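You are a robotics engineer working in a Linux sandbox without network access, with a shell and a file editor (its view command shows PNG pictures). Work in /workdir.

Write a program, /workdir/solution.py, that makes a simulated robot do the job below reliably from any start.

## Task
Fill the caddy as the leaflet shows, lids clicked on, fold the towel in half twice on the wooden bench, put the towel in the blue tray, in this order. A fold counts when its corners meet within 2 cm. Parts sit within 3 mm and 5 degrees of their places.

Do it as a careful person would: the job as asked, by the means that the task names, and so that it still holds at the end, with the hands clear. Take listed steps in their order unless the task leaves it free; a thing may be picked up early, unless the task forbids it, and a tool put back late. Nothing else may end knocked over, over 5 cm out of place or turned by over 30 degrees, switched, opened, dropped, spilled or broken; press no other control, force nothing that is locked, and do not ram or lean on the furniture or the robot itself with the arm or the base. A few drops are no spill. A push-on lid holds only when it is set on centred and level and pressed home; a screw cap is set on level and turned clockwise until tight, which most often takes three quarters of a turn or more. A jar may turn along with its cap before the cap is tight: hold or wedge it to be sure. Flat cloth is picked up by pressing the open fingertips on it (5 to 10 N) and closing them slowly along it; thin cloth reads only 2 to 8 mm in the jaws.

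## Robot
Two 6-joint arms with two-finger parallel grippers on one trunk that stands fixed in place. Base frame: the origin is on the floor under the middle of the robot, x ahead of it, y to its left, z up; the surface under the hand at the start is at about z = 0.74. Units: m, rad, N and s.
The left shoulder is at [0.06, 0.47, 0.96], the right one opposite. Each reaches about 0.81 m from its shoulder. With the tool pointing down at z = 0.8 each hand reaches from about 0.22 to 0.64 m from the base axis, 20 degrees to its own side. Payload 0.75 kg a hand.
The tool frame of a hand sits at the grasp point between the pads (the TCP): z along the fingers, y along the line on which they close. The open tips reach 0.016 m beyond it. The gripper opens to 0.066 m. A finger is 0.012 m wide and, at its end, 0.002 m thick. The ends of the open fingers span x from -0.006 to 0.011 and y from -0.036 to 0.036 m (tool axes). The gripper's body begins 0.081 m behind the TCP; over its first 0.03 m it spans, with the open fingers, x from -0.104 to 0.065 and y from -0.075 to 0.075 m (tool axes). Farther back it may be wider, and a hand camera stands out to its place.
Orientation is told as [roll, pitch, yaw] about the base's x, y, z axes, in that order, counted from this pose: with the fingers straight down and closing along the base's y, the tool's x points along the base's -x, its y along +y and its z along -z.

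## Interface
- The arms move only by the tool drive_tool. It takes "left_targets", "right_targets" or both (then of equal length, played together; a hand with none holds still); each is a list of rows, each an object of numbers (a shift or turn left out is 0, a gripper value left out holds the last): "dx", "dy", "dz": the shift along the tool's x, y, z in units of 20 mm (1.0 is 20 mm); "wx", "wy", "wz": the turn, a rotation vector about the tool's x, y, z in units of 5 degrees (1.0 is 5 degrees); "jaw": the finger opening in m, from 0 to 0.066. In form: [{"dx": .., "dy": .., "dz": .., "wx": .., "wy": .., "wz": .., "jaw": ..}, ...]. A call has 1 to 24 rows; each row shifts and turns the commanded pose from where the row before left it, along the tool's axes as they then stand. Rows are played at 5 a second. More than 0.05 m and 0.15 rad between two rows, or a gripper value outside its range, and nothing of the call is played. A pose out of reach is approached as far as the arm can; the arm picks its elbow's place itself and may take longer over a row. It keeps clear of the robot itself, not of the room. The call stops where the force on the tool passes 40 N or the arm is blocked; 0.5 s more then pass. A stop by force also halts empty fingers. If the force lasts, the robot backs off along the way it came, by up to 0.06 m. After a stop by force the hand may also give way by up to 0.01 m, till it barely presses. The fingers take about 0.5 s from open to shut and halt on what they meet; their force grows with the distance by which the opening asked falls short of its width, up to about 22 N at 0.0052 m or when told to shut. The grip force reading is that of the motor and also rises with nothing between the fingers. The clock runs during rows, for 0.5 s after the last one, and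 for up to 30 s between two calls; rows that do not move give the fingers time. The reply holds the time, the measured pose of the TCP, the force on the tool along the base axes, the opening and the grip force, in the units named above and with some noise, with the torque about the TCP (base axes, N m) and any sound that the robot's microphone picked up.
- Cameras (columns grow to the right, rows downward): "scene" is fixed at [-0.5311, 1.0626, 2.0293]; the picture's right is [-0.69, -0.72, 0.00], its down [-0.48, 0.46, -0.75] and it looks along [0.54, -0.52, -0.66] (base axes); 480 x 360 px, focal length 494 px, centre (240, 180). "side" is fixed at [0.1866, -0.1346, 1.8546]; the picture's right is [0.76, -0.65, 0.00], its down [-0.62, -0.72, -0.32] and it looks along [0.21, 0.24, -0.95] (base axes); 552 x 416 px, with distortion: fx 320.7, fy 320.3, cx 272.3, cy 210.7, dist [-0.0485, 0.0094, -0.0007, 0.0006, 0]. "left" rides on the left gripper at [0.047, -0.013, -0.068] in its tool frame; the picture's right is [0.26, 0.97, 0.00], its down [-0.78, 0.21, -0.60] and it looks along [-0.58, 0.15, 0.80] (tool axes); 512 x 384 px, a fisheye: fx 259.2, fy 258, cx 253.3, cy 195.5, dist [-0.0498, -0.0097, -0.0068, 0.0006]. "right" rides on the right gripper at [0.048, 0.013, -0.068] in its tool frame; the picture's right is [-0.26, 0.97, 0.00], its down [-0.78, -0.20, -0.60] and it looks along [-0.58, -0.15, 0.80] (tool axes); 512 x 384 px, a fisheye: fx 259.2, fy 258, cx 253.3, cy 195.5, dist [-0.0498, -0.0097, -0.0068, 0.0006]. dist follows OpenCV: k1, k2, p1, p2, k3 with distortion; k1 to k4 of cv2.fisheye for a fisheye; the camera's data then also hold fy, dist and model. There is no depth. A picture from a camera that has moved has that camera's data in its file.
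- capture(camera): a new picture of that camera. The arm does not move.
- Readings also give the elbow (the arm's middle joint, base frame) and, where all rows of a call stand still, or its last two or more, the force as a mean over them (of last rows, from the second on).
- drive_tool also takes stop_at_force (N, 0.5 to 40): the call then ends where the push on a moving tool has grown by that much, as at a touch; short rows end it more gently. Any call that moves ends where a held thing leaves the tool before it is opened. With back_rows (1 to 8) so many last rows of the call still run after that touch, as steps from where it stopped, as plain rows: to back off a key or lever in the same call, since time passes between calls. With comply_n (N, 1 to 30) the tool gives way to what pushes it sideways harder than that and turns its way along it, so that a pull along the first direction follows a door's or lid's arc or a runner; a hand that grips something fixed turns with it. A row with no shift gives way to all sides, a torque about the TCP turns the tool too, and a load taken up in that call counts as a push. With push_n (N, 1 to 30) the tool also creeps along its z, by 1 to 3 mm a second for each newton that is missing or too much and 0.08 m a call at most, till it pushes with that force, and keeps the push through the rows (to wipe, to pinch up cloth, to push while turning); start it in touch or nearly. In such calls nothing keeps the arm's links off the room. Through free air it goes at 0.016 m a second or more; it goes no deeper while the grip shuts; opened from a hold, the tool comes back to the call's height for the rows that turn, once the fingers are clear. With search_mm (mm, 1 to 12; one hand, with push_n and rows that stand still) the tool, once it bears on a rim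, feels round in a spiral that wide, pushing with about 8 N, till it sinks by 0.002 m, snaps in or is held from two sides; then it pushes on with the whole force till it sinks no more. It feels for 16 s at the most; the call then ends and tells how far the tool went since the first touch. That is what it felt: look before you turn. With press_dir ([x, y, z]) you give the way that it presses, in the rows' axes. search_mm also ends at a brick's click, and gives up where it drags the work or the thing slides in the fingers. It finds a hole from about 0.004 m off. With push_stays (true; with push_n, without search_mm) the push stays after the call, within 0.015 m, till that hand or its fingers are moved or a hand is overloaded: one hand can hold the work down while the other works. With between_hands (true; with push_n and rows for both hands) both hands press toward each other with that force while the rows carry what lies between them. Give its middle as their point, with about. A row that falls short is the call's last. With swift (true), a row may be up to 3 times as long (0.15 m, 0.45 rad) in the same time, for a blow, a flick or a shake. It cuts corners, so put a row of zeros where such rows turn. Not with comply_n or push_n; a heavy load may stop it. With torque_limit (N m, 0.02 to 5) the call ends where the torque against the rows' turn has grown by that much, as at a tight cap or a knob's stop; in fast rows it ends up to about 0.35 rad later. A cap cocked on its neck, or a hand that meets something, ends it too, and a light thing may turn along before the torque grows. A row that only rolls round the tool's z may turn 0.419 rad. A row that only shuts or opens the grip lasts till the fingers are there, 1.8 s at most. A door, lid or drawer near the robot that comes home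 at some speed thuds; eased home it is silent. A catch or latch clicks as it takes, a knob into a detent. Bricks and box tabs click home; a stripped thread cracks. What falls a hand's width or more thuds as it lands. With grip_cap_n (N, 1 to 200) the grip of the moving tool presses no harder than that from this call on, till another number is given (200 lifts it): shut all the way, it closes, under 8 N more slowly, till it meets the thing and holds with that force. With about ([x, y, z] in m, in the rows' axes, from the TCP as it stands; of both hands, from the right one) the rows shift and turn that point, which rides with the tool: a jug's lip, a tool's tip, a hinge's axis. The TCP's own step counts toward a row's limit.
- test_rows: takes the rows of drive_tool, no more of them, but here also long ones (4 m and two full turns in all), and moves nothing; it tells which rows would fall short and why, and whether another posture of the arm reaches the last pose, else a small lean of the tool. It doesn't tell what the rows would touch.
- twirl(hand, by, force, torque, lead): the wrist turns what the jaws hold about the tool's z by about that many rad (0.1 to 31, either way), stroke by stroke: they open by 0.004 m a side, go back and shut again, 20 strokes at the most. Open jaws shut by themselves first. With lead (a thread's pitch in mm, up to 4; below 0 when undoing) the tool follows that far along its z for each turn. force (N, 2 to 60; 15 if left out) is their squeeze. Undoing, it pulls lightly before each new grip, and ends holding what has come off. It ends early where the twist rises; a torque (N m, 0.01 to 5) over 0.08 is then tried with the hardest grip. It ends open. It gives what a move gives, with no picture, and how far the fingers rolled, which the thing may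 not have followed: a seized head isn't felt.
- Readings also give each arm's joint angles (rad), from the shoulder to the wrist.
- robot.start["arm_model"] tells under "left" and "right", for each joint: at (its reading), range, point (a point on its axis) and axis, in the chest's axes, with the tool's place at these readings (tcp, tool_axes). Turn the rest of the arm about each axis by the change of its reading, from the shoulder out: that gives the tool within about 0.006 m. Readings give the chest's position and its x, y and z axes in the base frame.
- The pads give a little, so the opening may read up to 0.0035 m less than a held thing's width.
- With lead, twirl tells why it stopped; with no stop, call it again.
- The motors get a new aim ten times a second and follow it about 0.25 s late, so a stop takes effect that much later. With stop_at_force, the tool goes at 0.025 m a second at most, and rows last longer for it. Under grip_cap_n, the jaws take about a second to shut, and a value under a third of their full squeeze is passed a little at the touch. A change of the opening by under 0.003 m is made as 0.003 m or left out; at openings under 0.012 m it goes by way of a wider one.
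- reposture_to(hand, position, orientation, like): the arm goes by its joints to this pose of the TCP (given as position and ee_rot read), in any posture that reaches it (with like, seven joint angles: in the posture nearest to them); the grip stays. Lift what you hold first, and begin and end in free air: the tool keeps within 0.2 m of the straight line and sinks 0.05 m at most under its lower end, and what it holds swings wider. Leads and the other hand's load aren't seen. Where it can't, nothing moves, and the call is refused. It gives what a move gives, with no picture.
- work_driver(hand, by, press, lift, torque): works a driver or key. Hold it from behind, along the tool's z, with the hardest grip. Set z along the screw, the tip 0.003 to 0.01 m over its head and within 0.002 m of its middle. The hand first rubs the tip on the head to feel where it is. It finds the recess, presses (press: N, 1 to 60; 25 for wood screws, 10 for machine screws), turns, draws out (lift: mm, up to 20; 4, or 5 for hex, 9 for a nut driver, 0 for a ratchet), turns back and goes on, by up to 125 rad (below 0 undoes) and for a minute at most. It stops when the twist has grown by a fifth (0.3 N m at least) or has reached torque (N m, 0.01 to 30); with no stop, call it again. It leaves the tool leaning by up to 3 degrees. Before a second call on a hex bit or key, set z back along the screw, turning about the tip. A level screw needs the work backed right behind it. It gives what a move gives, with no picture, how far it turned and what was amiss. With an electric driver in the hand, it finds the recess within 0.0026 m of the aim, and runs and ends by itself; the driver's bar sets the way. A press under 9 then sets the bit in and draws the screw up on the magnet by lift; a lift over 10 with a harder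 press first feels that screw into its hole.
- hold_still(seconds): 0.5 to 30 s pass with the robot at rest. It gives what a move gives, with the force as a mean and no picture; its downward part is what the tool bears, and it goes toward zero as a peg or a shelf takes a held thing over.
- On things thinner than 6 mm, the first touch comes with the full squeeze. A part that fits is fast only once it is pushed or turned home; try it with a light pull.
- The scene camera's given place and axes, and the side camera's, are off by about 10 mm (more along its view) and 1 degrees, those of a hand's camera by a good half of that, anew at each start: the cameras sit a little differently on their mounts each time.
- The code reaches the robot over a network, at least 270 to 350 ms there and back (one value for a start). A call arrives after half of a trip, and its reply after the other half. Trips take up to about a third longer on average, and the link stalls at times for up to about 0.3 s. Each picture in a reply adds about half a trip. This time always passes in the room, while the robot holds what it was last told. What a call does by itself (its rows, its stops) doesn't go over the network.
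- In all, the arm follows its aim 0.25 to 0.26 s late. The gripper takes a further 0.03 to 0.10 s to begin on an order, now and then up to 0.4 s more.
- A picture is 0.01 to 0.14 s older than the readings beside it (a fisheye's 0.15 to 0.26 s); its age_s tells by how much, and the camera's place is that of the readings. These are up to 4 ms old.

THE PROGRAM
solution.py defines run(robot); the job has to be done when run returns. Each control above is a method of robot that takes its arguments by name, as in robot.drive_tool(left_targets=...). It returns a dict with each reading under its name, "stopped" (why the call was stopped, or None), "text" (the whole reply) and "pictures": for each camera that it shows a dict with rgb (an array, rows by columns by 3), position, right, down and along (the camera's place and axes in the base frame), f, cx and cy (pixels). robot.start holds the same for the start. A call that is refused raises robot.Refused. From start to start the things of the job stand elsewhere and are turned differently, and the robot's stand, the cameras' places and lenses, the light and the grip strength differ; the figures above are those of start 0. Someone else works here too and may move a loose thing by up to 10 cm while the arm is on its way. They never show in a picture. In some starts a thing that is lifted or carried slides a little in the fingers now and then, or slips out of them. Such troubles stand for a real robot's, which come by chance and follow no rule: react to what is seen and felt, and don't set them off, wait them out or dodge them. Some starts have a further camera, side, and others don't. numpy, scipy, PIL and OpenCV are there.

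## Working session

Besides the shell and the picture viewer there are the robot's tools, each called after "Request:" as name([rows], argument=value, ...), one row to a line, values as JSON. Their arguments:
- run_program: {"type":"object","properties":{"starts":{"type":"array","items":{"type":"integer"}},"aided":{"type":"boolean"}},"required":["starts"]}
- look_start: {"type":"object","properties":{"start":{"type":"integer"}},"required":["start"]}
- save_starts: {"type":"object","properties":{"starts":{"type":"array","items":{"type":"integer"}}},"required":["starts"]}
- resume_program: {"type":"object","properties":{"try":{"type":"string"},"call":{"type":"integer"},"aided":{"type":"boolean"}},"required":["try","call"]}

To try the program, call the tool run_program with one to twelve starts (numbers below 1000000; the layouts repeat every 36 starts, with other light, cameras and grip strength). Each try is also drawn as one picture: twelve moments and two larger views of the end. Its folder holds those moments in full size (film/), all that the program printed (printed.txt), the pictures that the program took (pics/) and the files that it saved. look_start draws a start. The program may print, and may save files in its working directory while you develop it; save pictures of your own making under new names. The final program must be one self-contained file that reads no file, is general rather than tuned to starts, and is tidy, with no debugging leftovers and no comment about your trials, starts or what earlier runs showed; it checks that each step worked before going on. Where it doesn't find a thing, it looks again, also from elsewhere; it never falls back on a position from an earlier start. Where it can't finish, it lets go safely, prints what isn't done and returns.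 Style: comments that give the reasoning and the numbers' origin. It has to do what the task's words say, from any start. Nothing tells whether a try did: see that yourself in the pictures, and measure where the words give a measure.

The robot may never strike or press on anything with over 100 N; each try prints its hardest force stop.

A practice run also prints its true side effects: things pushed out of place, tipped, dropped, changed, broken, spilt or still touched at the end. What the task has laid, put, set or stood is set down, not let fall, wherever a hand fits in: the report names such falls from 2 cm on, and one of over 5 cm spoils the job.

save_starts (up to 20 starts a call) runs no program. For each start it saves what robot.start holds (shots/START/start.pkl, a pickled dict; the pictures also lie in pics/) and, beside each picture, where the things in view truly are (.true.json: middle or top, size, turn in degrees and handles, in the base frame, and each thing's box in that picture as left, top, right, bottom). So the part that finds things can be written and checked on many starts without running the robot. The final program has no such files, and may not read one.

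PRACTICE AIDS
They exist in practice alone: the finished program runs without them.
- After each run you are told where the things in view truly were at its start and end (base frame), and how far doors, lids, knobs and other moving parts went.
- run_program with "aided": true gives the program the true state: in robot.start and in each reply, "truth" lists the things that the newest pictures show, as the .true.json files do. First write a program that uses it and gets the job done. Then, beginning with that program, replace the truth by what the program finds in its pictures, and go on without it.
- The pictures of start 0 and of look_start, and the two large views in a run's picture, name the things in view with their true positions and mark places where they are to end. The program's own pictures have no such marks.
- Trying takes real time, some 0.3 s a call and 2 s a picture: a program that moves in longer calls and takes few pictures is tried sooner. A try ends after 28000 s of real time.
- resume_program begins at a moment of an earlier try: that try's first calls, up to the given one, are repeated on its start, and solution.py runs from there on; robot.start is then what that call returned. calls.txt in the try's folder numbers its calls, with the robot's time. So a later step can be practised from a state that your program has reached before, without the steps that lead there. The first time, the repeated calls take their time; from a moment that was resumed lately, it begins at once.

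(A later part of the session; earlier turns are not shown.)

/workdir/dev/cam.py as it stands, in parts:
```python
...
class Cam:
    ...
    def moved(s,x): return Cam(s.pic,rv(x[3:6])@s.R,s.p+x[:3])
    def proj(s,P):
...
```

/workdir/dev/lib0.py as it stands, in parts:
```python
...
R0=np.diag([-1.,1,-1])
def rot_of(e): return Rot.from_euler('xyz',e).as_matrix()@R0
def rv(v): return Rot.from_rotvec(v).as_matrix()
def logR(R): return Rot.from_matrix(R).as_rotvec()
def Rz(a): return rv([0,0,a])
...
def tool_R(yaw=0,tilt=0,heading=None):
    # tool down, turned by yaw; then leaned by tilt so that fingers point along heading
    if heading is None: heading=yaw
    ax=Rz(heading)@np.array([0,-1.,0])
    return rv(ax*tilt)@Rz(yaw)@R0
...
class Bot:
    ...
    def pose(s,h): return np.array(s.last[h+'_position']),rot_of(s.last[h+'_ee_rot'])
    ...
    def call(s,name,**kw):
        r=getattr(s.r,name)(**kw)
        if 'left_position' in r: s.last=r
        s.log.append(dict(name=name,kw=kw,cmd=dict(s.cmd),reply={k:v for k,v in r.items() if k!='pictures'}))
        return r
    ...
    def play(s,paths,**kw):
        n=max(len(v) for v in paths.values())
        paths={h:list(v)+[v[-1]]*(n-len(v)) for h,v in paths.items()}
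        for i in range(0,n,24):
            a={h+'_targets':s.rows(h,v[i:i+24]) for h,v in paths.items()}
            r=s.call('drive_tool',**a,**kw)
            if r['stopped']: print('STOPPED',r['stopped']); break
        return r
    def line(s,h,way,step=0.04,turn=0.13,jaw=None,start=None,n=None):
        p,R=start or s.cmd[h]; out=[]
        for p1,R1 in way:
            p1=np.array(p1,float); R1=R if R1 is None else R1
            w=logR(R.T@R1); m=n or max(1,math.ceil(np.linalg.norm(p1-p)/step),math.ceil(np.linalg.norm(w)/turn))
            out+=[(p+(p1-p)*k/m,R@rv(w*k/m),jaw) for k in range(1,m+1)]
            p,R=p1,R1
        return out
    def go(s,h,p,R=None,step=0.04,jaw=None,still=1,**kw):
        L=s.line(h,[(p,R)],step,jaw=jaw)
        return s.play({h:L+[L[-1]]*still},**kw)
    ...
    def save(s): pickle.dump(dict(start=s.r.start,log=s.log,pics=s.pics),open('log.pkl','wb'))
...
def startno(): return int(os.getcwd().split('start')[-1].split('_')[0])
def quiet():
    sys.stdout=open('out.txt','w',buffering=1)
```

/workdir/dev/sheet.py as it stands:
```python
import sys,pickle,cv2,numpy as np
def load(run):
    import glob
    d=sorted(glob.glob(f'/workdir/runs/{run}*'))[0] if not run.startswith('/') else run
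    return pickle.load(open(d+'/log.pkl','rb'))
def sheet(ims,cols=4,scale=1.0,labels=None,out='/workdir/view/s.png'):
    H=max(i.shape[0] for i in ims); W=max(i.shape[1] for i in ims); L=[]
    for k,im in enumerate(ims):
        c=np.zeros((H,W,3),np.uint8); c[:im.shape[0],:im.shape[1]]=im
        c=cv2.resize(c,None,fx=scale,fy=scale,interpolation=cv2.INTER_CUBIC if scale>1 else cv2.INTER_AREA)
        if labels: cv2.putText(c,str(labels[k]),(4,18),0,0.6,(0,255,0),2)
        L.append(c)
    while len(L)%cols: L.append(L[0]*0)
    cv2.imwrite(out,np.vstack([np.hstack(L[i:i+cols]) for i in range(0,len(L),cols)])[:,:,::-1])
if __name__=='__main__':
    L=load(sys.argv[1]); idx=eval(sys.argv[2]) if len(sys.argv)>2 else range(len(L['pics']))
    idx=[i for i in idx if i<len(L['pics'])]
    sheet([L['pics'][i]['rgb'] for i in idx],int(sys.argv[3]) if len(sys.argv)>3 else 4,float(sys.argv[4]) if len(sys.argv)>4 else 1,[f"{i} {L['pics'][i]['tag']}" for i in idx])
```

View /workdir/view/s.png

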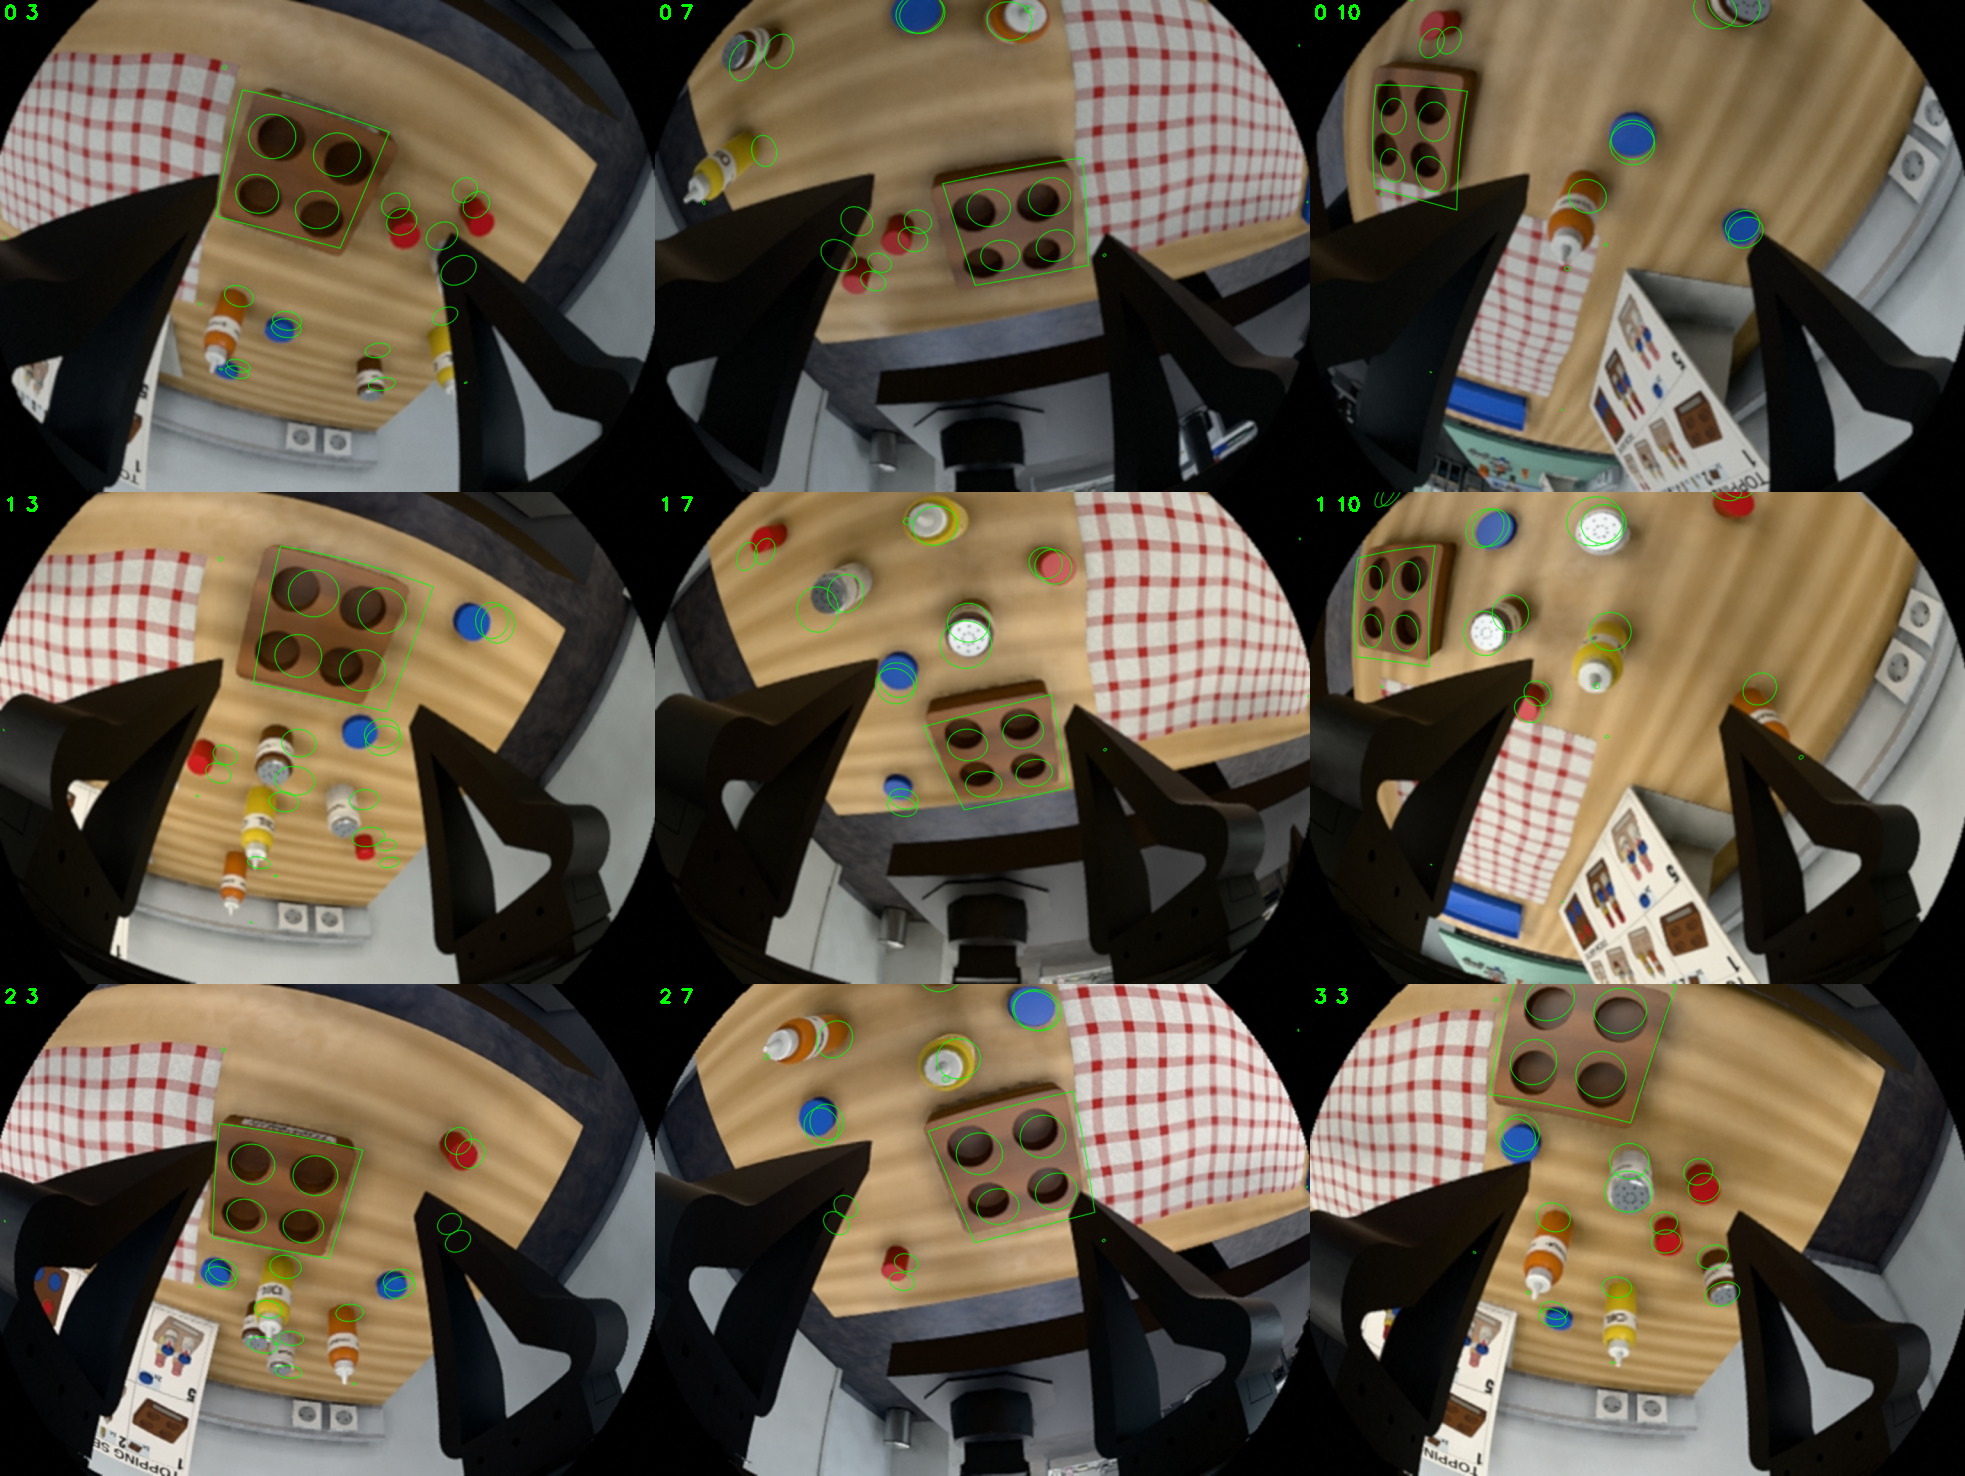

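```bash
cd /workdir; cat > dev/fit0.py <<'E'
from cam import *
from scipy.optimize import least_squares
from scipy import ndimage as ndi
G=dict(pitch=0.031,hole=0.021,half=0.066,lidr=0.0155,lidh=0.034,bluer=0.0205,blueh=0.014,body=0.02)
def ring(c,r,z,a):
    P=np.c_[c[0]+r*np.cos(a),c[1]+r*np.sin(a),np.full(len(a),z)]; T=np.c_[-np.sin(a),np.cos(a),0*a]; return P,T
def sil(c,r,z0,z1,eye,n=6):
    d=eye[:2]-c[:2]; L=np.linalg.norm(d); a0=math.atan2(d[1],d[0]); da=math.acos(min(1,r/L)); P=[]
    for s in(-1,1):
        a=a0+s*da; P.append(np.c_[np.full(n,c[0]+r*math.cos(a)),np.full(n,c[1]+r*math.sin(a)),np.linspace(z0,z1,n)])
    P=np.vstack(P); return P,np.tile([0,0,1.],(len(P),1)),a0,da
def model(truth,eye,g=G):
    out=[]
    for t in truth:
        n=t['name']
        if n=='topping caddy':
            c=np.array(t['centre']); R=Rz(math.radians(t['yaw']))
            for k in range(4):
                Rk=R@Rz(k*np.pi/2); s=np.linspace(-0.052,0.052,14)
                out.append((np.c_[np.full(14,g['half']),s,np.full(14,0.015)]@Rk.T+c,np.tile(Rk[:,1],(14,1))))
                out.append(ring(c+Rk@[g['pitch'],g['pitch'],0],g['hole'],0.77,np.linspace(0,6.283,24,endpoint=False)))
        elif 'lid' in n:
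            c=np.array(t['centre']); r,h=(g['lidr'],g['lidh']) if 'bottle' in n else (g['bluer'],g['blueh'])
            P,T,a0,da=sil(c,r,0.744,0.74+h-0.003,eye,4); out.append((P,T))
            out.append(ring(c,r,0.74+h,a0+np.linspace(da,2*np.pi-da,14)))
            out.append(ring(c,r,0.74,a0+np.linspace(-da,da,8)))
        elif 'bottle' in n or 'shaker' in n:
            c=np.array(t['centre']); P,T,a0,da=sil(c,g['body'],0.744,0.81 if 'bottle' in n else 0.785,eye,10); out.append((P,T))
            out.append(ring(c,g['body'],0.74,a0+np.linspace(-da,da,8)))
        elif n=='wooden bench':
            c=np.array(t['top']); w,d=t['size']
            out.append((np.c_[np.full(40,c[0]-d/2),c[1]+np.linspace(-w/2,w/2,40),np.full(40,0.74)],np.tile([0,1.,0],(40,1))))
            out.append((np.c_[c[0]+np.linspace(-d/2,d/2-0.05,30),np.full(30,c[1]+w/2),np.full(30,0.74)],np.tile([1,0.,0],(30,1))))
    return np.vstack([o[0] for o in out]),np.vstack([o[1] for o in out])
def prep(rgb):
    f=rgb.astype(np.float32); m=f.mean(-1,keepdims=True); f=m+(f-m)*2.0
    dark=cv2.GaussianBlur(rgb,(0,0),1.5).max(-1)<38
    dark=cv2.morphologyEx(dark.astype(np.uint8),cv2.MORPH_OPEN,np.ones((5,5)))
    n,lab,st,_=cv2.connectedComponentsWithStats(dark); big=np.isin(lab,[i for i in range(1,n) if st[i,4]>3000])
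    return f,cv2.dilate(big.astype(np.uint8),np.ones((7,7)))>0
def normals(cam,P,T):
    uv=cam.proj(P); t=cam.proj(P+T*1e-3)-uv; t/=np.linalg.norm(t,axis=1,keepdims=True)+1e-12; return uv,np.c_[t[:,1],-t[:,0]]
def samp(f,uv): 
    uv=uv.astype(np.float32); return cv2.remap(f,uv[...,0],uv[...,1],cv2.INTER_LINEAR,borderMode=cv2.BORDER_REPLICATE)
def inside(uv,mask):
    ok=(uv[:,0]>3)&(uv[:,0]<mask.shape[1]-4)&(uv[:,1]>3)&(uv[:,1]<mask.shape[0]-4)
    i=np.clip(np.round(uv).astype(int),0,[mask.shape[1]-1,mask.shape[0]-1]); return ok&~mask[i[:,1],i[:,0]]
def search(f,uv,n,K):
    s=np.arange(-K-1.5,K+1.51,0.5); pr=samp(f,uv[:,None]+n[:,None]*s[None,:,None])
    g=np.linalg.norm(pr[:,4:]-pr[:,:-4],axis=-1); s=s[2:-2]
    k=np.argmax((g*np.exp(-0.5*(s/K)**2))[:,1:-1],1)+1; i=np.arange(len(k))
    a,b,c=g[i,k-1],g[i,k],g[i,k+1]; ok=(b>=a)&(b>=c)&(b>8)
    return s[k]+0.5*np.clip(0.5*(a-c)/(a-2*b+c-1e-9),-1,1),ok
def coarse(cam,truth,f,mask,span=6,step=1.0):
    P,T=model(truth,cam.p); fb=cv2.GaussianBlur(f,(0,0),2.0)
    uv,n=normals(cam,P,T); best=(-1,None)
    J=np.stack([(cam.moved(np.eye(6)[3+k]*1e-3).proj(P)-uv)/1e-3 for k in range(3)],-1)
    r=np.radians(np.arange(-span,span+0.1,step)); W=np.stack(np.meshgrid(r,r,r),-1).reshape(-1,3)
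    U=uv[None]+np.einsum('nij,wj->wni',J,W)
    g=np.linalg.norm(samp(fb,U+n*2)-samp(fb,U-n*2),axis=-1); ok=inside(U.reshape(-1,2),mask).reshape(g.shape)
    sc=(np.sqrt(g)*ok).sum(1)/(ok.sum(1)+30); return cam.moved(np.r_[0,0,0,W[np.argmax(sc)]])
def refine(cam,truth,f,mask,Ks=(6,4,3,2,2),g=G):
    f=cv2.GaussianBlur(f,(0,0),0.6); c0=cam
    for K in Ks:
        P,T=model(truth,cam.p,g); uv,n=normals(cam,P,T); d,ok=search(f,uv,n,K); ok&=inside(uv,mask)
        tgt=uv+n*d[:,None]
        def res(x): return np.r_[((cam.moved(x).proj(P[ok])-tgt[ok])*n[ok]).sum(1),(cam.p+x[:3]-c0.p)/0.02]
        s=least_squares(res,np.zeros(6),loss='cauchy',f_scale=K/5,x_scale=1e-3); cam=cam.moved(s.x)
    cam.obs=(ok,tgt,n); r=res(s.x*0)[:-3]
    return cam,(np.abs(r)<1).sum(),inside(uv,mask).sum(),np.median(np.abs(r))
def solve(pic,g=G):
    f,mask=prep(pic['rgb']); cam=coarse(Cam(pic),pic['truth'],f,mask); return refine(cam,pic['truth'],f,mask,g=g)
E
cat > dev/t3.py <<'E'
from sheet import *
from fit0 import *
allc={}
for s in range(4):
    L=load(f'005_start{s}'); cams=[]
    for i,p in enumerate(L['pics'][:18]):
        cam,ni,nv,med=solve(p); c0=Cam(p); cams.append(cam)
        Rt=rot_of(p['reading']['left_ee_rot']); w=logR(cam.R@c0.R.T)
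        if s<2: print(s,i,ni,nv,round(med,2),'dp',((cam.p-c0.p)*1000).round(1),'dw',np.degrees(w).round(2),'tool dp',(Rt.T@(cam.p-c0.p)*1000).round(1),np.degrees(Rt.T@w).round(2))
    allc[s]=cams
# shape parameters
keys=list(G); A=[];B=[]
for s in range(4):
  for cam in allc[s]:
    ok,tgt,n=cam.obs; tr=cam.pic['truth']
    def res(x):
        c=cam.moved(x[:6]); P,T=model(tr,cam.p,{k:G[k]+x[6+j] for j,k in enumerate(keys)}); return ((c.proj(P[ok])-tgt[ok])*n[ok]).sum(1)
    x=np.zeros(6+len(keys)); r=res(x); J=np.stack([(res(x+e*1e-5)-r)/1e-5 for e in np.eye(len(x))],1); w=1/np.sqrt(1+(r/0.7)**2); J*=w[:,None]; r*=w
    Q,_=np.linalg.qr(J[:,:6]); A.append(J[:,6:]-Q@(Q.T@J[:,6:])); B.append(r-Q@(Q.T@r))
d=np.linalg.lstsq(np.vstack(A),-np.concatenate(B),rcond=None)[0]; print({k:round(G[k]+d[j],5) for j,k in enumerate(keys)})
pickle.dump({s:[(c.R,c.p) for c in allc[s]] for s in allc},open('/workdir/dev/cams005.pkl','wb'))
E
python3 dev/t3.py
```

```text
0 0 232 420 0.25 dp [ 5.4 -0.1 -5. ] dw [-2.86  0.54  3.1 ] tool dp [-5.5 -0.1  4.9] [ 2.91  0.55 -3.05]
0 1 247 397 0.19 dp [-0.4  2.6 -7.1] dw [-2.43 -0.27  3.16] tool dp [-1.4  2.3  7. ] [ 3.17 -0.16 -2.42]
0 2 188 322 0.21 dp [ 1.3  3.3 -6.4] dw [-2.78 -0.09  3.39] tool dp [-2.4  3.1  6.2] [ 3.36 -0.03 -2.82]
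0 3 221 391 0.18 dp [ 1.5 -2.1 -5.6] dw [-2.82  0.42  3.91] tool dp [-1.5 -2.1  5.6] [ 2.84  0.43 -3.9 ]
0 4 189 311 0.2 dp [ 7.9 -0.5 -3.2] dw [-2.48  1.19  3.99] tool dp [-4.7 -6.4  3.2] [ 0.67  2.66 -3.99]
0 5 229 369 0.18 dp [-2.  -1.2 -7.7] dw [-3.05  0.54  3.83] tool dp [ 0.4 -2.3  7.7] [ 2.38 -1.98 -3.84]
0 6 228 375 0.26 dp [ 7.5  5.5 -1.7] dw [-2.94  1.02  3.92] tool dp [-6.7 -6.4  1.7] [-0.51  3.09 -3.9 ]
0 7 193 347 0.2 dp [ 1.1  4.2 -7.5] dw [-1.68  0.17  3.58] tool dp [-1.1 -4.2  7.5] [-1.58  0.72 -3.56]
0 8 145 260 0.13 dp [ 6.7 -1.9 -7.6] dw [-2.46  0.46  3.72] tool dp [-6.8 -1.9  7.5] [ 2.51  0.44 -3.68]
0 9 132 322 0.32 dp [11.2  3.3 -5.2] dw [-2.37  1.87  2.76] tool dp [ 3.3 11.3  5. ] [ 1.86 -2.41 -2.74]
0 10 187 288 0.17 dp [-3.6  1.2 -8.7] dw [-2.34 -0.4   2.85] tool dp [ 1.2 -3.5  8.7] [-0.4  -2.37 -2.83]
0 11 66 128 0.18 dp [ 6.9  7.2 -5.3] dw [-4.38  0.52  3.28] tool dp [-6.   7.2  6.2] [ 3.85  0.49 -3.9 ]
0 12 157 282 0.2 dp [ 6.2 -1.2 -6. ] dw [-3.58  0.03  4.05] tool dp [-3.8 -1.   7.7] [ 2.05 -0.06 -5.  ]
0 13 232 419 0.17 dp [ 4.5  2.2 -6.4] dw [-3.27  0.38  3.15] tool dp [-4.6  2.2  6.3] [ 3.31  0.4  -3.1 ]
0 14 195 361 0.18 dp [ 2.7 -2.9 -6. ] dw [-2.55  0.42  4.39] tool dp [-2.6 -2.9  6.1] [ 2.51  0.41 -4.42]
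0 15 211 316 0.19 dp [ 6.2 -1.  -5.1] dw [-2.3   0.6   4.58] tool dp [-4.1 -4.7  5.2] [ 1.36  1.88 -4.61]
0 16 192 329 0.2 dp [ 2.3 -3.7 -5.3] dw [-2.3   0.55  4.65] tool dp [-2.2 -3.7  5.3] [ 2.29  0.61 -4.64]
0 17 227 389 0.2 dp [ 0.6 -3.2 -6.1] dw [-2.61  0.29  4.05] tool dp [-0.6 -3.2  6. ] [ 2.65  0.34 -4.02]
1 0 238 388 0.16 dp [1.6 6.2 9.5] dw [1.5  1.17 3.53] tool dp [-1.5  6.2 -9.5] [-1.46  1.18 -3.54]
1 1 242 387 0.16 dp [ 5.4  0.9 11. ] dw [2.82 1.26 3.11] tool dp [ -2.5   1.4 -11.9] [-1.94  1.4  -3.67]
1 2 168 300 0.19 dp [-1.1  3.9  9.6] dw [1.83 0.69 3.15] tool dp [ 2.8  4.1 -9.2] [-1.24  0.76 -3.41]
1 3 223 414 0.17 dp [ 1.3  1.8 11.7] dw [2.18 0.87 2.93] tool dp [ -1.3   1.8 -11.7] [-2.18  0.87 -2.93]
1 4 185 306 0.16 dp [ 3.5  1.  10.2] dw [1.83 1.09 2.8 ] tool dp [ -3.   -2.  -10.2] [-2.02 -0.7  -2.8 ]
1 5 215 337 0.17 dp [-0.5  9.9 11.2] dw [1.1  0.16 2.84] tool dp [  7.8   6.1 -11.1] [-0.59  0.94 -2.84]
1 6 204 356 0.32 dp [ 6.9 -0.3  9.1] dw [1.78 1.28 3.  ] tool dp [-0.9 -6.8 -9.1] [-1.59 -1.53 -2.99]
1 7 259 394 0.19 dp [ 6.2 -6.5  7.7] dw [2.85 1.15 3.13] tool dp [ 8.6  2.4 -7.7] [ 1.86 -2.44 -3.13]
1 8 128 225 0.29 dp [-2.4  5.3  5.8] dw [0.56 1.3  3.07] tool dp [ 2.5  5.3 -5.8] [-0.53  1.28 -3.08]
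1 9 186 322 0.23 dp [ 1.7 -3.4 14.4] dw [2.78 1.14 2.84] tool dp [ -3.5   1.6 -14.4] [ 1.11  2.77 -2.86]
1 10 214 332 0.19 dp [ 0.7  1.8 10.8] dw [1.85 1.06 3.66] tool dp [  1.7   0.7 -10.9] [ 1.04  1.82 -3.68]
1 11 61 110 0.23 dp [-7.  -1.4  3.4] dw [1.17 0.55 3.49] tool dp [ 6.3 -1.4 -4.4] [-1.69  0.51 -3.28]
1 12 113 243 0.15 dp [-5.9  2.3  4.5] dw [-0.14  0.98  2.67] tool dp [ 4.   2.2 -6.3] [-0.77  0.93 -2.58]
1 13 238 388 0.15 dp [0.4 9.  8.5] dw [1.07 0.96 3.64] tool dp [-0.4  9.  -8.5] [-1.04  0.96 -3.65]
1 14 200 391 0.2 dp [-0.3  0.8 11.5] dw [1.98 1.04 2.51] tool dp [  0.1   0.8 -11.5] [-2.01  1.03 -2.49]
1 15 186 302 0.18 dp [ 2.2 -1.8 10.4] dw [1.89 1.42 2.53] tool dp [ -0.6  -2.8 -10.4] [-2.38 -0.13 -2.5 ]
1 16 249 416 0.19 dp [-0.6  0.7 11.6] dw [2.02 0.77 2.34] tool dp [  0.5   0.7 -11.7] [-2.04  0.74 -2.32]
1 17 234 412 0.19 dp [ 0.9  2.1 11.8] dw [2.13 0.74 2.81] tool dp [ -0.9   2.2 -11.8] [-2.13  0.73 -2.82]
{'pitch': np.float64(0.03097), 'hole': np.float64(0.02095), 'half': np.float64(0.06598), 'lidr': np.float64(0.0152), 'lidh': np.float64(0.03324), 'bluer': np.float64(0.02019), 'blueh': np.float64(0.01317), 'body': np.float64(0.01988)}
```

```bash
cd /workdir; cat > dev/kin.py <<'E'
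from lib0 import *
def fk(model,q,chest=np.array([0,0,0.96]),full=False):
    R=np.eye(3); t=np.zeros(3); ax=[];pt=[]
    for a,p,q0,qq in zip(model['axis'],model['point'],model['at'],q):
        a=np.array(a);p=np.array(p); ax.append(R@a); pt.append(R@p+t+chest)
        if np.linalg.norm(a)<0.5: continue
        Rj=rv(a/np.linalg.norm(a)*(qq-q0)); t=t+R@(p-Rj@p); R=R@Rj
    out=R@np.array(model['tcp'])+t+chest,R@np.array(model['tool_axes']).T
    return (*out,np.array(ax),np.array(pt)) if full else out
E
cat > dev/t4.py <<'E'
from sheet import *
from fit0 import *
from kin import *
import copy
C=pickle.load(open('/workdir/dev/cams005.pkl','rb'))
for s in range(4):
    L=load(f'005_start{s}'); am=L['start']['arm_model']['left']; data=[]
    truth=max((p['truth'] for p in L['pics']),key=len); truth=[t for t in truth if 'caddy' in t['name'] or 'bottle' in t['name'] or 'shaker' in t['name'] or 'bench' in t['name']]
    for i,p in enumerate(L['pics'][:18]):
        p['truth']=truth; f,mask=prep(p['rgb']); cam,*_=refine(Cam(p,*C[s][i]),truth,f,mask,(2,2))
        q=p['reading']['left_joint angles']; tp,tR,ax,pt=fk(am,q,full=True); ax=ax[[0,1,3,4,5,6]]; pt=pt[[0,1,3,4,5,6]]
        data.append((cam,Cam(p),ax,pt,np.array(p['reading']['left_position']),rot_of(p['reading']['left_ee_rot']),np.array(p['reading']['left_contact_force'])))
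        if s==0 and i<3: print(((tp-data[-1][4])*1000).round(1), (data[-1][5].T@(Cam(p).p-data[-1][4])).round(4))
    nO=len(truth)*2+1
    def tr(x):
        T=copy.deepcopy(truth)
        for k,t in enumerate(T):
            key='centre' if 'centre' in t else 'top'; t[key][0]+=x[2*k]; t[key][1]+=x[2*k+1]
            if 'caddy' in t['name']: t['yaw']+=math.degrees(x[-1])
        return T
    H=[]
    for cam,c0,*_ in data:
        ok,tgt,n=cam.obs
        def res(x):
            c=cam.moved(x[:6]); P,T=model(tr(x[6:]),cam.p); return ((c.proj(P[ok])-tgt[ok])*n[ok]).sum(1)
        x=np.zeros(6+nO); r=res(x); J=np.stack([(res(x+e*1e-5)-r)/1e-5 for e in np.eye(len(x))],1); w=1/np.sqrt(1+(r/0.5)**2)/0.6; H.append((J*w[:,None],r*w))
    def basis(d,mode):
        cam,c0,ax,pt,tp,tR,F=d; cols=[]; sg=[]
        def add(v,w,at,sig): cols.append(np.r_[v+np.cross(w,c0.p-at),w]); sg.append(sig)
        z=np.zeros(3)
        for k in range(3): add(tR[:,k],z,tp,0.005)
        for k in range(3): add(z,tR[:,k],c0.p,0.01)
        if 'j' in mode:
            for k in range(6): add(z,ax[k],pt[k],0.05)
        if 'b' in mode:
            for k in range(3): add(np.eye(3)[k],z,tp,0.01)
        if 't' in mode:
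            for k in range(6): add(z,ax[k],tp,0.05)
        if 'g' in mode:
            for k in (1,2,3,4): add(z,ax[k]*np.cross(tp-pt[k],[0,0,-1])@ax[k]*ax[k] if False else ax[k]*(np.cross(tp-pt[k],[0,0,-1])@ax[k]),pt[k],0.1)
        return np.array(cols).T,np.array(sg)
    for mode in ('j','jb','jg','jbg','t','jt'):
        A=[];B=[]; e2=0
        for d,(J,r) in zip(data,H):
            Bm,sg=basis(d,mode); e=np.r_[d[0].p-d[1].p,logR(d[0].R@d[1].R.T)]
            A.append(np.c_[J[:,:6]@Bm,J[:,6:]]); B.append(r-J[:,:6]@e); e2+=r@r
        sg=np.r_[sg,np.full(nO-1,0.0003),0.005]
        A=np.vstack(A+[np.diag(1/sg)]); B=np.concatenate(B+[0*sg]); x=np.linalg.lstsq(A,-B,rcond=None)[0]; n=len(sg)-nO
        print(s,mode,round(((A@x+B)**2).sum()),round(e2),'mount',(x[:3]*1000).round(1),np.degrees(x[3:6]).round(2),'j',np.degrees(x[6:12]).round(2),'rest',(x[12:n]*1000).round(1))
        if mode=='jbg' and s<2:
            for d,(J,r) in zip(data,H):
                Bm,_=basis(d,mode); e=np.r_[d[0].p-d[1].p,logR(d[0].R@d[1].R.T)]
                free=np.linalg.lstsq(J[:,:6],-(r+J[:,6:]@x[n:]),rcond=None)[0]; dd=free+e-Bm@x[:n]
                print('    ',((dd[:3]+np.cross(dd[3:],d[4]-d[1].p))*1000).round(1),np.degrees(dd[3:]).round(2),d[6])
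E
python3 dev/t4.py
```

```text
[-0.2  0.1  0.2] [ 0.0478 -0.0127 -0.0685]
[0.2 0.3 0.2] [ 0.0475 -0.0126 -0.0684]
[-0.2 -0.4 -0.1] [ 0.0474 -0.0126 -0.0683]
0 j 2153 617 mount [ 0.1 -0.6  7.7] [ 0.07 -0.24  0.24] j [-0.86  0.1  -0.09  2.36 -0.21  2.64] rest []
0 jb 1984 617 mount [-0.2 -1.   7.9] [ 0.06 -0.19  0.14] j [-0.47  0.16 -0.16  2.39 -0.28  2.62] rest [-0.8  3.9  0.4]
0 jg 2098 617 mount [ 0.3 -0.6  6.6] [ 0.07 -0.29  0.32] j [-0.84  0.5  -0.18  2.35 -0.26  2.72] rest [ -9.2   2.  404.2 -21.7]
0 jbg 1907 617 mount [ 0.1 -0.7 11. ] [ 0.09 -0.26  0.25] j [-0.48  0.92 -0.6   2.37 -0.39  2.75] rest [ -1.8   3.6   5.4 -17.4  16.9 160.7  16.8]
     [2.  1.3 0.7] [-0.12  0.33 -0.04] [-0.2 -0.1 -3.3]
     [-0.3  1.3  0.3] [-0.25 -0.05 -0.02] [-8.   0.4 -4.5]
     [0.5 2.3 0.9] [-0.54  0.1   0.09] [-11.3   1.3  -2.6]
     [-0.7  1.2 -0.2] [-0.34 -0.2  -0.  ] [ 6.1 -1.   1.1]
     [1.  1.4 0.5] [-0.34  0.3   0.07] [ 5.3 -1.1  1. ]
     [-0.9  1.3 -0.6] [-0.45 -0.35 -0.03] [ 1.8 -2.   0.4]
     [1.5 3.  3.3] [-0.92  0.28  0.16] [-5.2  3.4 -1. ]
     [-2.1 -1.7  1.4] [ 0.51 -0.59 -0.05] [-10.3   2.   -2.3]
     [ 1.8 -0.6 -0. ] [ 0.02  0.6  -0.09] [ 6.1  0.3 -0.2]
     [7.8 1.6 3.5] [ 0.06  1.65 -0.84] [-1.8  0.  -1.2]
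     [ 0.  -1.4  0.9] [ 0.25 -0.15 -0.12] [-14.8   0.8  -3.4]
     [1.9 3.2 0.3] [-0.78  0.55 -0.1 ] [15.2 -0.2  2.5]
     [-0.1  0.1 -0.3] [-0.12 -0.01  0.12] [6.2 1.4 0.9]
     [ 0.6  2.2 -0.7] [-0.38  0.08  0.06] [-0.4  0.5 -5.3]
     [ 0.3  0.  -0.2] [-0.07  0.05  0.06] [1.2 0.8 3.5]
     [ 0.4  0.6 -0.1] [-0.24  0.14  0.06] [ 1.2 -0.2  3.2]
     [-0.1 -0.3  0.5] [-0.05  0.07  0.08] [ 7.3 -2.1 -1.2]
     [-1.1  0.3 -0.6] [-0.11 -0.34  0.16] [-0.5 -1.  -4.8]
0 t 3205 617 mount [-0.3 -1.   8.6] [-0.03 -0.23  0.25] j [-0.51 -0.64 -0.64  2.72  0.84  2.47] rest []
0 jt 2075 617 mount [ 0.3 -0.9  7.8] [ 0.03 -0.29  0.24] j [-0.77  0.05 -0.02  1.98 -0.44  3.82] rest [  0.7 -65.1 -65.1   8.6 134.4 -19.4]
1 j 2640 622 mount [  4.1   1.  -11.1] [-0.29 -0.02 -0.02] j [ 0.78  0.51 -0.49 -1.98  1.15  4.22] rest []
1 jb 1673 622 mount [  5.2   1.3 -11.9] [-0.36 -0.17  0.45] j [ 0.39  0.24 -0.21 -1.93  1.43  4.46] rest [ 5.3 -3.4 -1.6]
1 jg 2243 622 mount [  5.1   1.3 -11.2] [-0.27 -0.21  0.09] j [ 0.74  1.44 -1.23 -1.95  1.35  4.27] rest [ -27.3   19.4 -770.9   -6.8]
1 jbg 1664 622 mount [  5.1   1.3 -12.2] [-0.36 -0.15  0.47] j [ 0.39  0.12 -0.14 -1.93  1.44  4.48] rest [   5.4   -3.4   -2.1    3.5   -2.6 -188.    -0.4]
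     [ 0.7  0.9 -1.5] [-0.11  0.09  0.06] [-0.7  0.8 -3.4]
     [ 1.  -0.7 -0.6] [ 0.08  0.18 -0.09] [-7.6  0.9 -3.2]
     [-1.4  0.9 -0.4] [-0.25 -0.19 -0.07] [-9.7  0.5 -2.6]
     [ 0.6 -0.4  0.5] [0.1  0.15 0.04] [ 5.8 -0.5  0.6]
     [-0.2  0.7  0. ] [-0.11 -0.05 -0.07] [3.8 0.  0. ]
     [-1.2  1.8  0.1] [-0.5  -0.29 -0.02] [ 2.3 -1.1 -0.6]
     [1.6 0.9 0.5] [-0.2   0.39 -0.04] [-6.9  3.7 -2.6]
     [-0.7 -2.5  0.3] [ 0.66 -0.17 -0.03] [-9.6  2.7 -2.6]
     [-0.5  2.1 -1. ] [-0.49  0.05  0.03] [ 7.9 -0.7  0.1]
     [ 0.9 -3.9  2.1] [ 0.99 -0.06 -0.15] [ 2.8 -0.8  0.3]
     [0.3 0.4 0. ] [-0.08  0.04  0.  ] [-15.5   1.6  -4. ]
     [-1.  -0.1 -1.5] [ 0.04 -0.3   0.12] [14.   0.7  2. ]
     [-0.5  0.5 -0.5] [-0.16 -0.1   0.16] [7.2 0.2 0.5]
     [ 0.4  1.2 -1.7] [-0.16  0.01  0.13] [-1.6  2.8 -3.7]
     [-0.1 -0.5  0.3] [0.08 0.08 0.03] [1.9 1.6 2.1]
     [ 0.5 -0.3  0.4] [0.1  0.16 0.13] [-0.2  1.1  3.3]
     [-0.5 -0.2  0.7] [ 0.01 -0.01 -0.04] [ 5.9 -1.7  0. ]
     [0.2 0.  0.4] [-0.01  0.03 -0.03] [ 0.3  0.4 -3.7]
1 t 3582 622 mount [  5.    1.7 -11.1] [-0.21 -0.12  0.24] j [ 0.28 -3.38 -3.38 -2.21  8.16  4.44] rest []
1 jt 2293 622 mount [  4.9   0.9 -11.3] [-0.31 -0.14  0.03] j [ 0.84  0.15 -0.03 -2.11  0.06  0.34] rest [-5.9 -3.9 -3.9  2.3 28.3 64.1]
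2 j 1359 638 mount [-0.5  1.5 -7.3] [-0.39 -0.12 -0.11] j [-0.24  0.64 -0.46  0.65  0.64  1.05] rest []
2 jb 1270 638 mount [-0.2  1.4 -6.6] [-0.41 -0.17 -0.15] j [-0.1   0.73 -0.43  0.66  0.66  0.99] rest [1.4 1.3 1.3]
2 jg 1249 638 mount [  0.1   1.6 -10.3] [-0.35 -0.23 -0.17] j [-0.23  1.56 -0.95  0.64  0.48  0.98] rest [-17.5  21.6  35.3 -65.7]
2 jbg 1221 638 mount [ 0.1  1.5 -8.8] [-0.37 -0.25 -0.24] j [-0.08  1.34 -0.86  0.66  0.51  0.92] rest [  0.8   1.4   1.  -12.4  21.  155.  -49.9]
2 t 1404 638 mount [ 0.7  1.7 -5.4] [-0.39 -0.32 -0.01] j [-0.05  3.77  3.77  0.76 -6.82  1.13] rest []
2 jt 1243 638 mount [ 0.3  1.5 -7.3] [-0.4  -0.26 -0.08] j [-0.18  0.51 -0.27  0.39  0.09 -0.22] rest [  1.6  38.5  38.5   6.  -65.4  24.3]
3 j 2073 635 mount [ 4.7 -0.8 -3.8] [-0.15 -0.16 -0.24] j [-0.21  0.5  -0.5   0.76  0.78 -1.87] rest []
3 jb 1937 635 mount [ 5.1 -0.7 -5.3] [-0.18 -0.21 -0.04] j [-0.24  0.3  -0.48  0.78  0.96 -1.72] rest [ 1.4 -0.3 -2.8]
3 jg 1959 635 mount [ 4.9 -0.6 -2.8] [-0.15 -0.19 -0.18] j [-0.23  0.6  -0.72  0.79  0.94 -1.84] rest [  -7.1    4.2 -409.7   27.6]
3 jbg 1917 635 mount [ 5.  -0.6 -0.2] [-0.17 -0.2  -0.03] j [-0.24  0.33 -0.5   0.78  0.96 -1.72] rest [   1.2   -0.2    2.3   -0.3   -1.  -242.6   59.8]
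3 t 2098 635 mount [ 5.  -1.1 -3.6] [-0.19 -0.19 -0.38] j [ 0.08  1.24  1.24  0.97 -1.83 -1.84] rest []
3 jt 1986 635 mount [ 4.9 -1.  -4.1] [-0.17 -0.19 -0.33] j [-0.13  0.34 -0.27  0.43  0.36 -0.85] rest [  2.9  24.   24.    7.7 -41.8 -16.1]
```

```bash
cd /workdir; cat >> dev/kin.py <<'E'
IDX=[0,1,3,4,5,6]
def jac(model,q):
    p,R,ax,pt=fk(model,q,full=True); ax=ax[IDX]; pt=pt[IDX]
    return p,R,np.vstack([np.cross(ax,p-pt).T,ax.T])
def ik(model,p,R,q0,it=20):
    q=np.array(q0,float)
    for _ in range(it):
        p1,R1,J=jac(model,q); e=np.r_[p-p1,logR(R@R1.T)]
        if np.abs(e).max()<1e-7: break
        q[IDX]+=np.linalg.solve(J.T@J+1e-6*np.eye(6),J.T@e)
    return q
E
cat > dev/t5.py <<'E'
from sheet import *
from kin import *
import matplotlib
E
cat > dev/t5.py <<'E'
from sheet import *
from kin import *
for s in range(2):
    L=load(f'005_start{s}'); am=L['start']['arm_model']['left']; st=L['start']
    p0=np.array(st['left_position']); Rm=rot_of(st['left_ee_rot']); dR=R0@Rm.T
    E=[];T=[]
    for l in L['log']:
        if l['name']!='drive_tool': continue
        r=l['reply']; q=np.array(r['left_joint angles']); pc,Rc=l['cmd']['left']
        pc=p0+dR@(pc-p0); Rc=dR@Rc
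        q=ik(am,np.array(r['left_position']),rot_of(r['left_ee_rot']),q)
        qc=ik(am,pc,Rc,q); _,_,J=jac(am,q); tau=-J.T@np.r_[r['left_contact_force'],r['left_ft_torque']]
        E.append((qc-q)[IDX]); T.append(tau)
        if s==0: print(np.degrees(E[-1]).round(2),tau.round(2),q[IDX].round(2))
    E=np.array(E);T=np.array(T)
    for j in range(6):
        a=np.polyfit(E[:,j],T[:,j],1); print(j,a,np.std(T[:,j]-np.polyval(a,E[:,j])),np.std(T[:,j]))
E
python3 dev/t5.py
```

```text
[ 0.21 -1.17  0.27 -0.21 -0.87  0.25] [ 0.04 -0.82 -0.95 -0.01  0.03 -0.08] [ 0.18 -0.27  1.81  0.    1.62  0.18]
[-0.05 -0.99  0.84  0.1  -1.    0.09] [-0.15 -0.78 -2.51 -0.17 -1.15 -0.09] [ 0.14  0.19  1.38 -0.    1.84  0.14]
[-0.4  -1.1   0.9  -0.02 -1.28 -0.18] [ 0.05 -0.73 -3.08 -0.04 -2.16 -0.06] [0.12 0.43 1.18 0.   1.72 0.12]
[ 0.42 -1.2   1.21 -0.29 -1.07  0.61] [0.23 0.05 1.93 0.23 1.1  0.08] [ 0.35 -0.29  2.14  0.    1.29  0.35]
[ 0.25 -0.79  0.7  -0.07 -0.66  0.48] [0.14 0.03 1.69 0.12 0.95 0.07] [ 0.36 -0.29  2.15 -0.    1.28  1.23]
[ 0.06 -0.52  0.46 -0.24 -0.63  0.15] [-0.24  0.08  0.82 -0.2   0.51 -0.08] [ 0.36 -0.3   2.16  0.    1.28 -0.51]
[ 0.26 -0.33  0.03 -0.05 -0.88  0.51] [ 0.27 -0.34 -2.    0.13 -1.29  0.08] [ 0.44  0.15  1.65 -0.    1.35  1.83]
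[-0.27 -0.71  0.48  0.02 -1.28  0.52] [-0.11 -0.74 -3.01  0.05 -1.97  0.09] [ 0.2   0.4   1.29 -0.    1.47  2.8 ]
[-0.36 -1.64  0.9  -0.05 -0.86 -0.12] [ 0.05 -0.08  1.7  -0.01  1.31 -0.1 ] [-0.07  0.15  1.66  0.    1.34 -0.08]
[-0.22 -1.12  0.4  -0.19 -1.03 -0.16] [ 0.03 -0.57 -0.96 -0.01 -0.48  0.06] [-0.13  0.15  1.66  0.01  1.34 -1.7 ]
[ 0.18 -2.12  2.75 -0.16 -2.    0.18] [ 0.05 -1.51 -3.37  0.01 -2.89  0.12] [ 0.03  0.74  0.71  0.    1.7  -1.54]
[ 0.25 -2.49  1.46 -0.07 -1.16  0.52] [0.1  1.1  3.91 0.03 2.95 0.05] [0.03 0.57 1.05 0.   1.37 0.03]
[ 0.1  -1.22  1.1  -0.28 -1.44  0.23] [0.56 0.2  2.07 0.23 1.09 0.02] [ 0.06 -0.19  2.17  0.    0.83  0.06]
[ 0.67 -1.19  0.15  0.05 -0.61  0.79] [ 0.02 -1.3  -1.56  0.14  0.02  0.1 ] [ 0.17 -0.27  1.81 -0.    1.62  0.17]
[ 0.31 -0.06  0.85 -0.21 -0.96  0.41] [0.27 0.99 1.12 0.2  0.07 0.08] [ 0.32 -0.07  2.12  0.    1.08  0.33]
[ 0.23  0.18  0.7  -0.17 -0.93  0.79] [-0.07  0.97  1.18  0.13  0.17  0.13] [ 0.32 -0.03  2.16  0.    1.    1.02]
[ 0.3  -0.84  0.97 -0.02 -1.   -0.44] [ 0.4   0.11  2.44  0.07  1.51 -0.11] [ 0.41 -0.05  2.19 -0.    1.    0.43]
[-0.53 -1.    0.04  0.06 -0.66 -0.43] [-0.17 -1.13 -1.3  -0.21  0.08 -0.11] [ 0.37 -0.29  2.16 -0.    1.28  0.37]
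[-0.45 -0.94  0.23  0.06 -0.91 -0.24] [-0.21 -0.67 -1.14 -0.26 -0.17 -0.1 ] [ 0.37 -0.29  2.16 -0.    1.29  0.37]
[-0.42 -0.94  0.33  0.08 -0.96 -0.2 ] [-0.42 -0.76 -1.18 -0.4  -0.11 -0.09] [ 0.37 -0.29  2.16 -0.    1.29  0.37]
0 [21.3409  0.0309] 0.19008158623465715 0.22665585587413262
1 [16.743   0.0006] 0.7056869484141918 0.7270998071857611
2 [26.9109 -0.556 ] 2.0581126674562102 2.0774973775952637
3 [-42.7991  -0.0611] 0.14062971903882066 0.16775410924962542
4 [104.3973   1.8205] 1.223273064766237 1.3503765937850756
5 [10.8009 -0.0328] 0.05304852258169308 0.08865014761601923
0 [28.7837  0.0914] 0.19714241624977627 0.26893419228288795
1 [ 2.8643 -0.2932] 0.6609948224242044 0.6616391784833887
2 [97.2728 -1.2454] 1.8370483710840795 2.0460198753232106
3 [-38.8491   0.0886] 0.1870360319969477 0.1963535062582731
4 [2.5304 0.0215] 1.3348891559003722 1.3349529745803559
5 [9.8783 0.0038] 0.04147705642990809 0.08432274795249724
```

```bash
cd /workdir; cat > solution.py <<'E'
import sys; sys.path.insert(0,'/workdir/dev')
from lib0 import *
D=math.radians
def run(robot):
    b=Bot(robot); quiet(); n=startno(); h='left'; rng=np.random.default_rng(1)
    def sh(tag): 
        p,R=b.pose(h); c=b.cmd[h]; print(tag,b.last['t'],'cmd',((c[0]-P)*1000).round(1),'meas',((p-P)*1000).round(1),np.degrees(logR(R@R0.T)).round(2),b.last['left_contact_force'])
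    try:
        P=np.array([0.35,0.38,0.90]); b.go(h,P,tool_R(),still=2); sh('start')
        if n==0:
            for ax in range(3):
                for d in [1]*5+[-1]*10+[1]*5:
                    b.go(h,b.cmd[h][0]+np.eye(3)[ax]*d*0.0015,still=1); sh(ax)
        if n==36:
            for k in range(14):
                v=rng.normal(size=3); v*=0.03/np.linalg.norm(v); b.go(h,P+v,still=1); b.go(h,P,still=1); sh('raw')
                A=[0.008,0.012][k%2]; u=np.array([0.5,0.8,1.0]); w=np.radians([1.5,1.5,1.5]); m=[10,16][k//7]
                L=[(P+u*A*(1-i/m)*(-1)**(i//2),rv(w*(1-i/m)*(-1)**(i//2))@R0) for i in range(m+1)]
                b.play({h:L}); sh(f'dither {A} {m}')
        if n==72:
            for k in range(10):
                v=rng.normal(size=3); v*=0.03/np.linalg.norm(v); b.go(h,P+v,still=1); b.go(h,P,still=1); sh('raw')
                b.play({h:b.line(h,[(P+[0.008,0.008,0.015],None),(P,None),(P,None)],step=0.008)}); sh('approach')
            b.play({h:[b.cmd[h]]*20}); sh('still'); b.call('hold_still',seconds=5); sh('hold')
        if n==108:
            for k in range(8):
                v=rng.normal(size=3); v*=0.03/np.linalg.norm(v); b.go(h,P+v,tool_R(),still=1); b.go(h,P,still=1); sh('raw')
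                for i in range(5):
                    p,R=b.pose(h); c=b.cmd[h]; b.go(h,c[0]+(P-p),R0@R.T@c[1],still=1); sh('   loop')
    finally: b.save()
E
```

```text
(no output)
```

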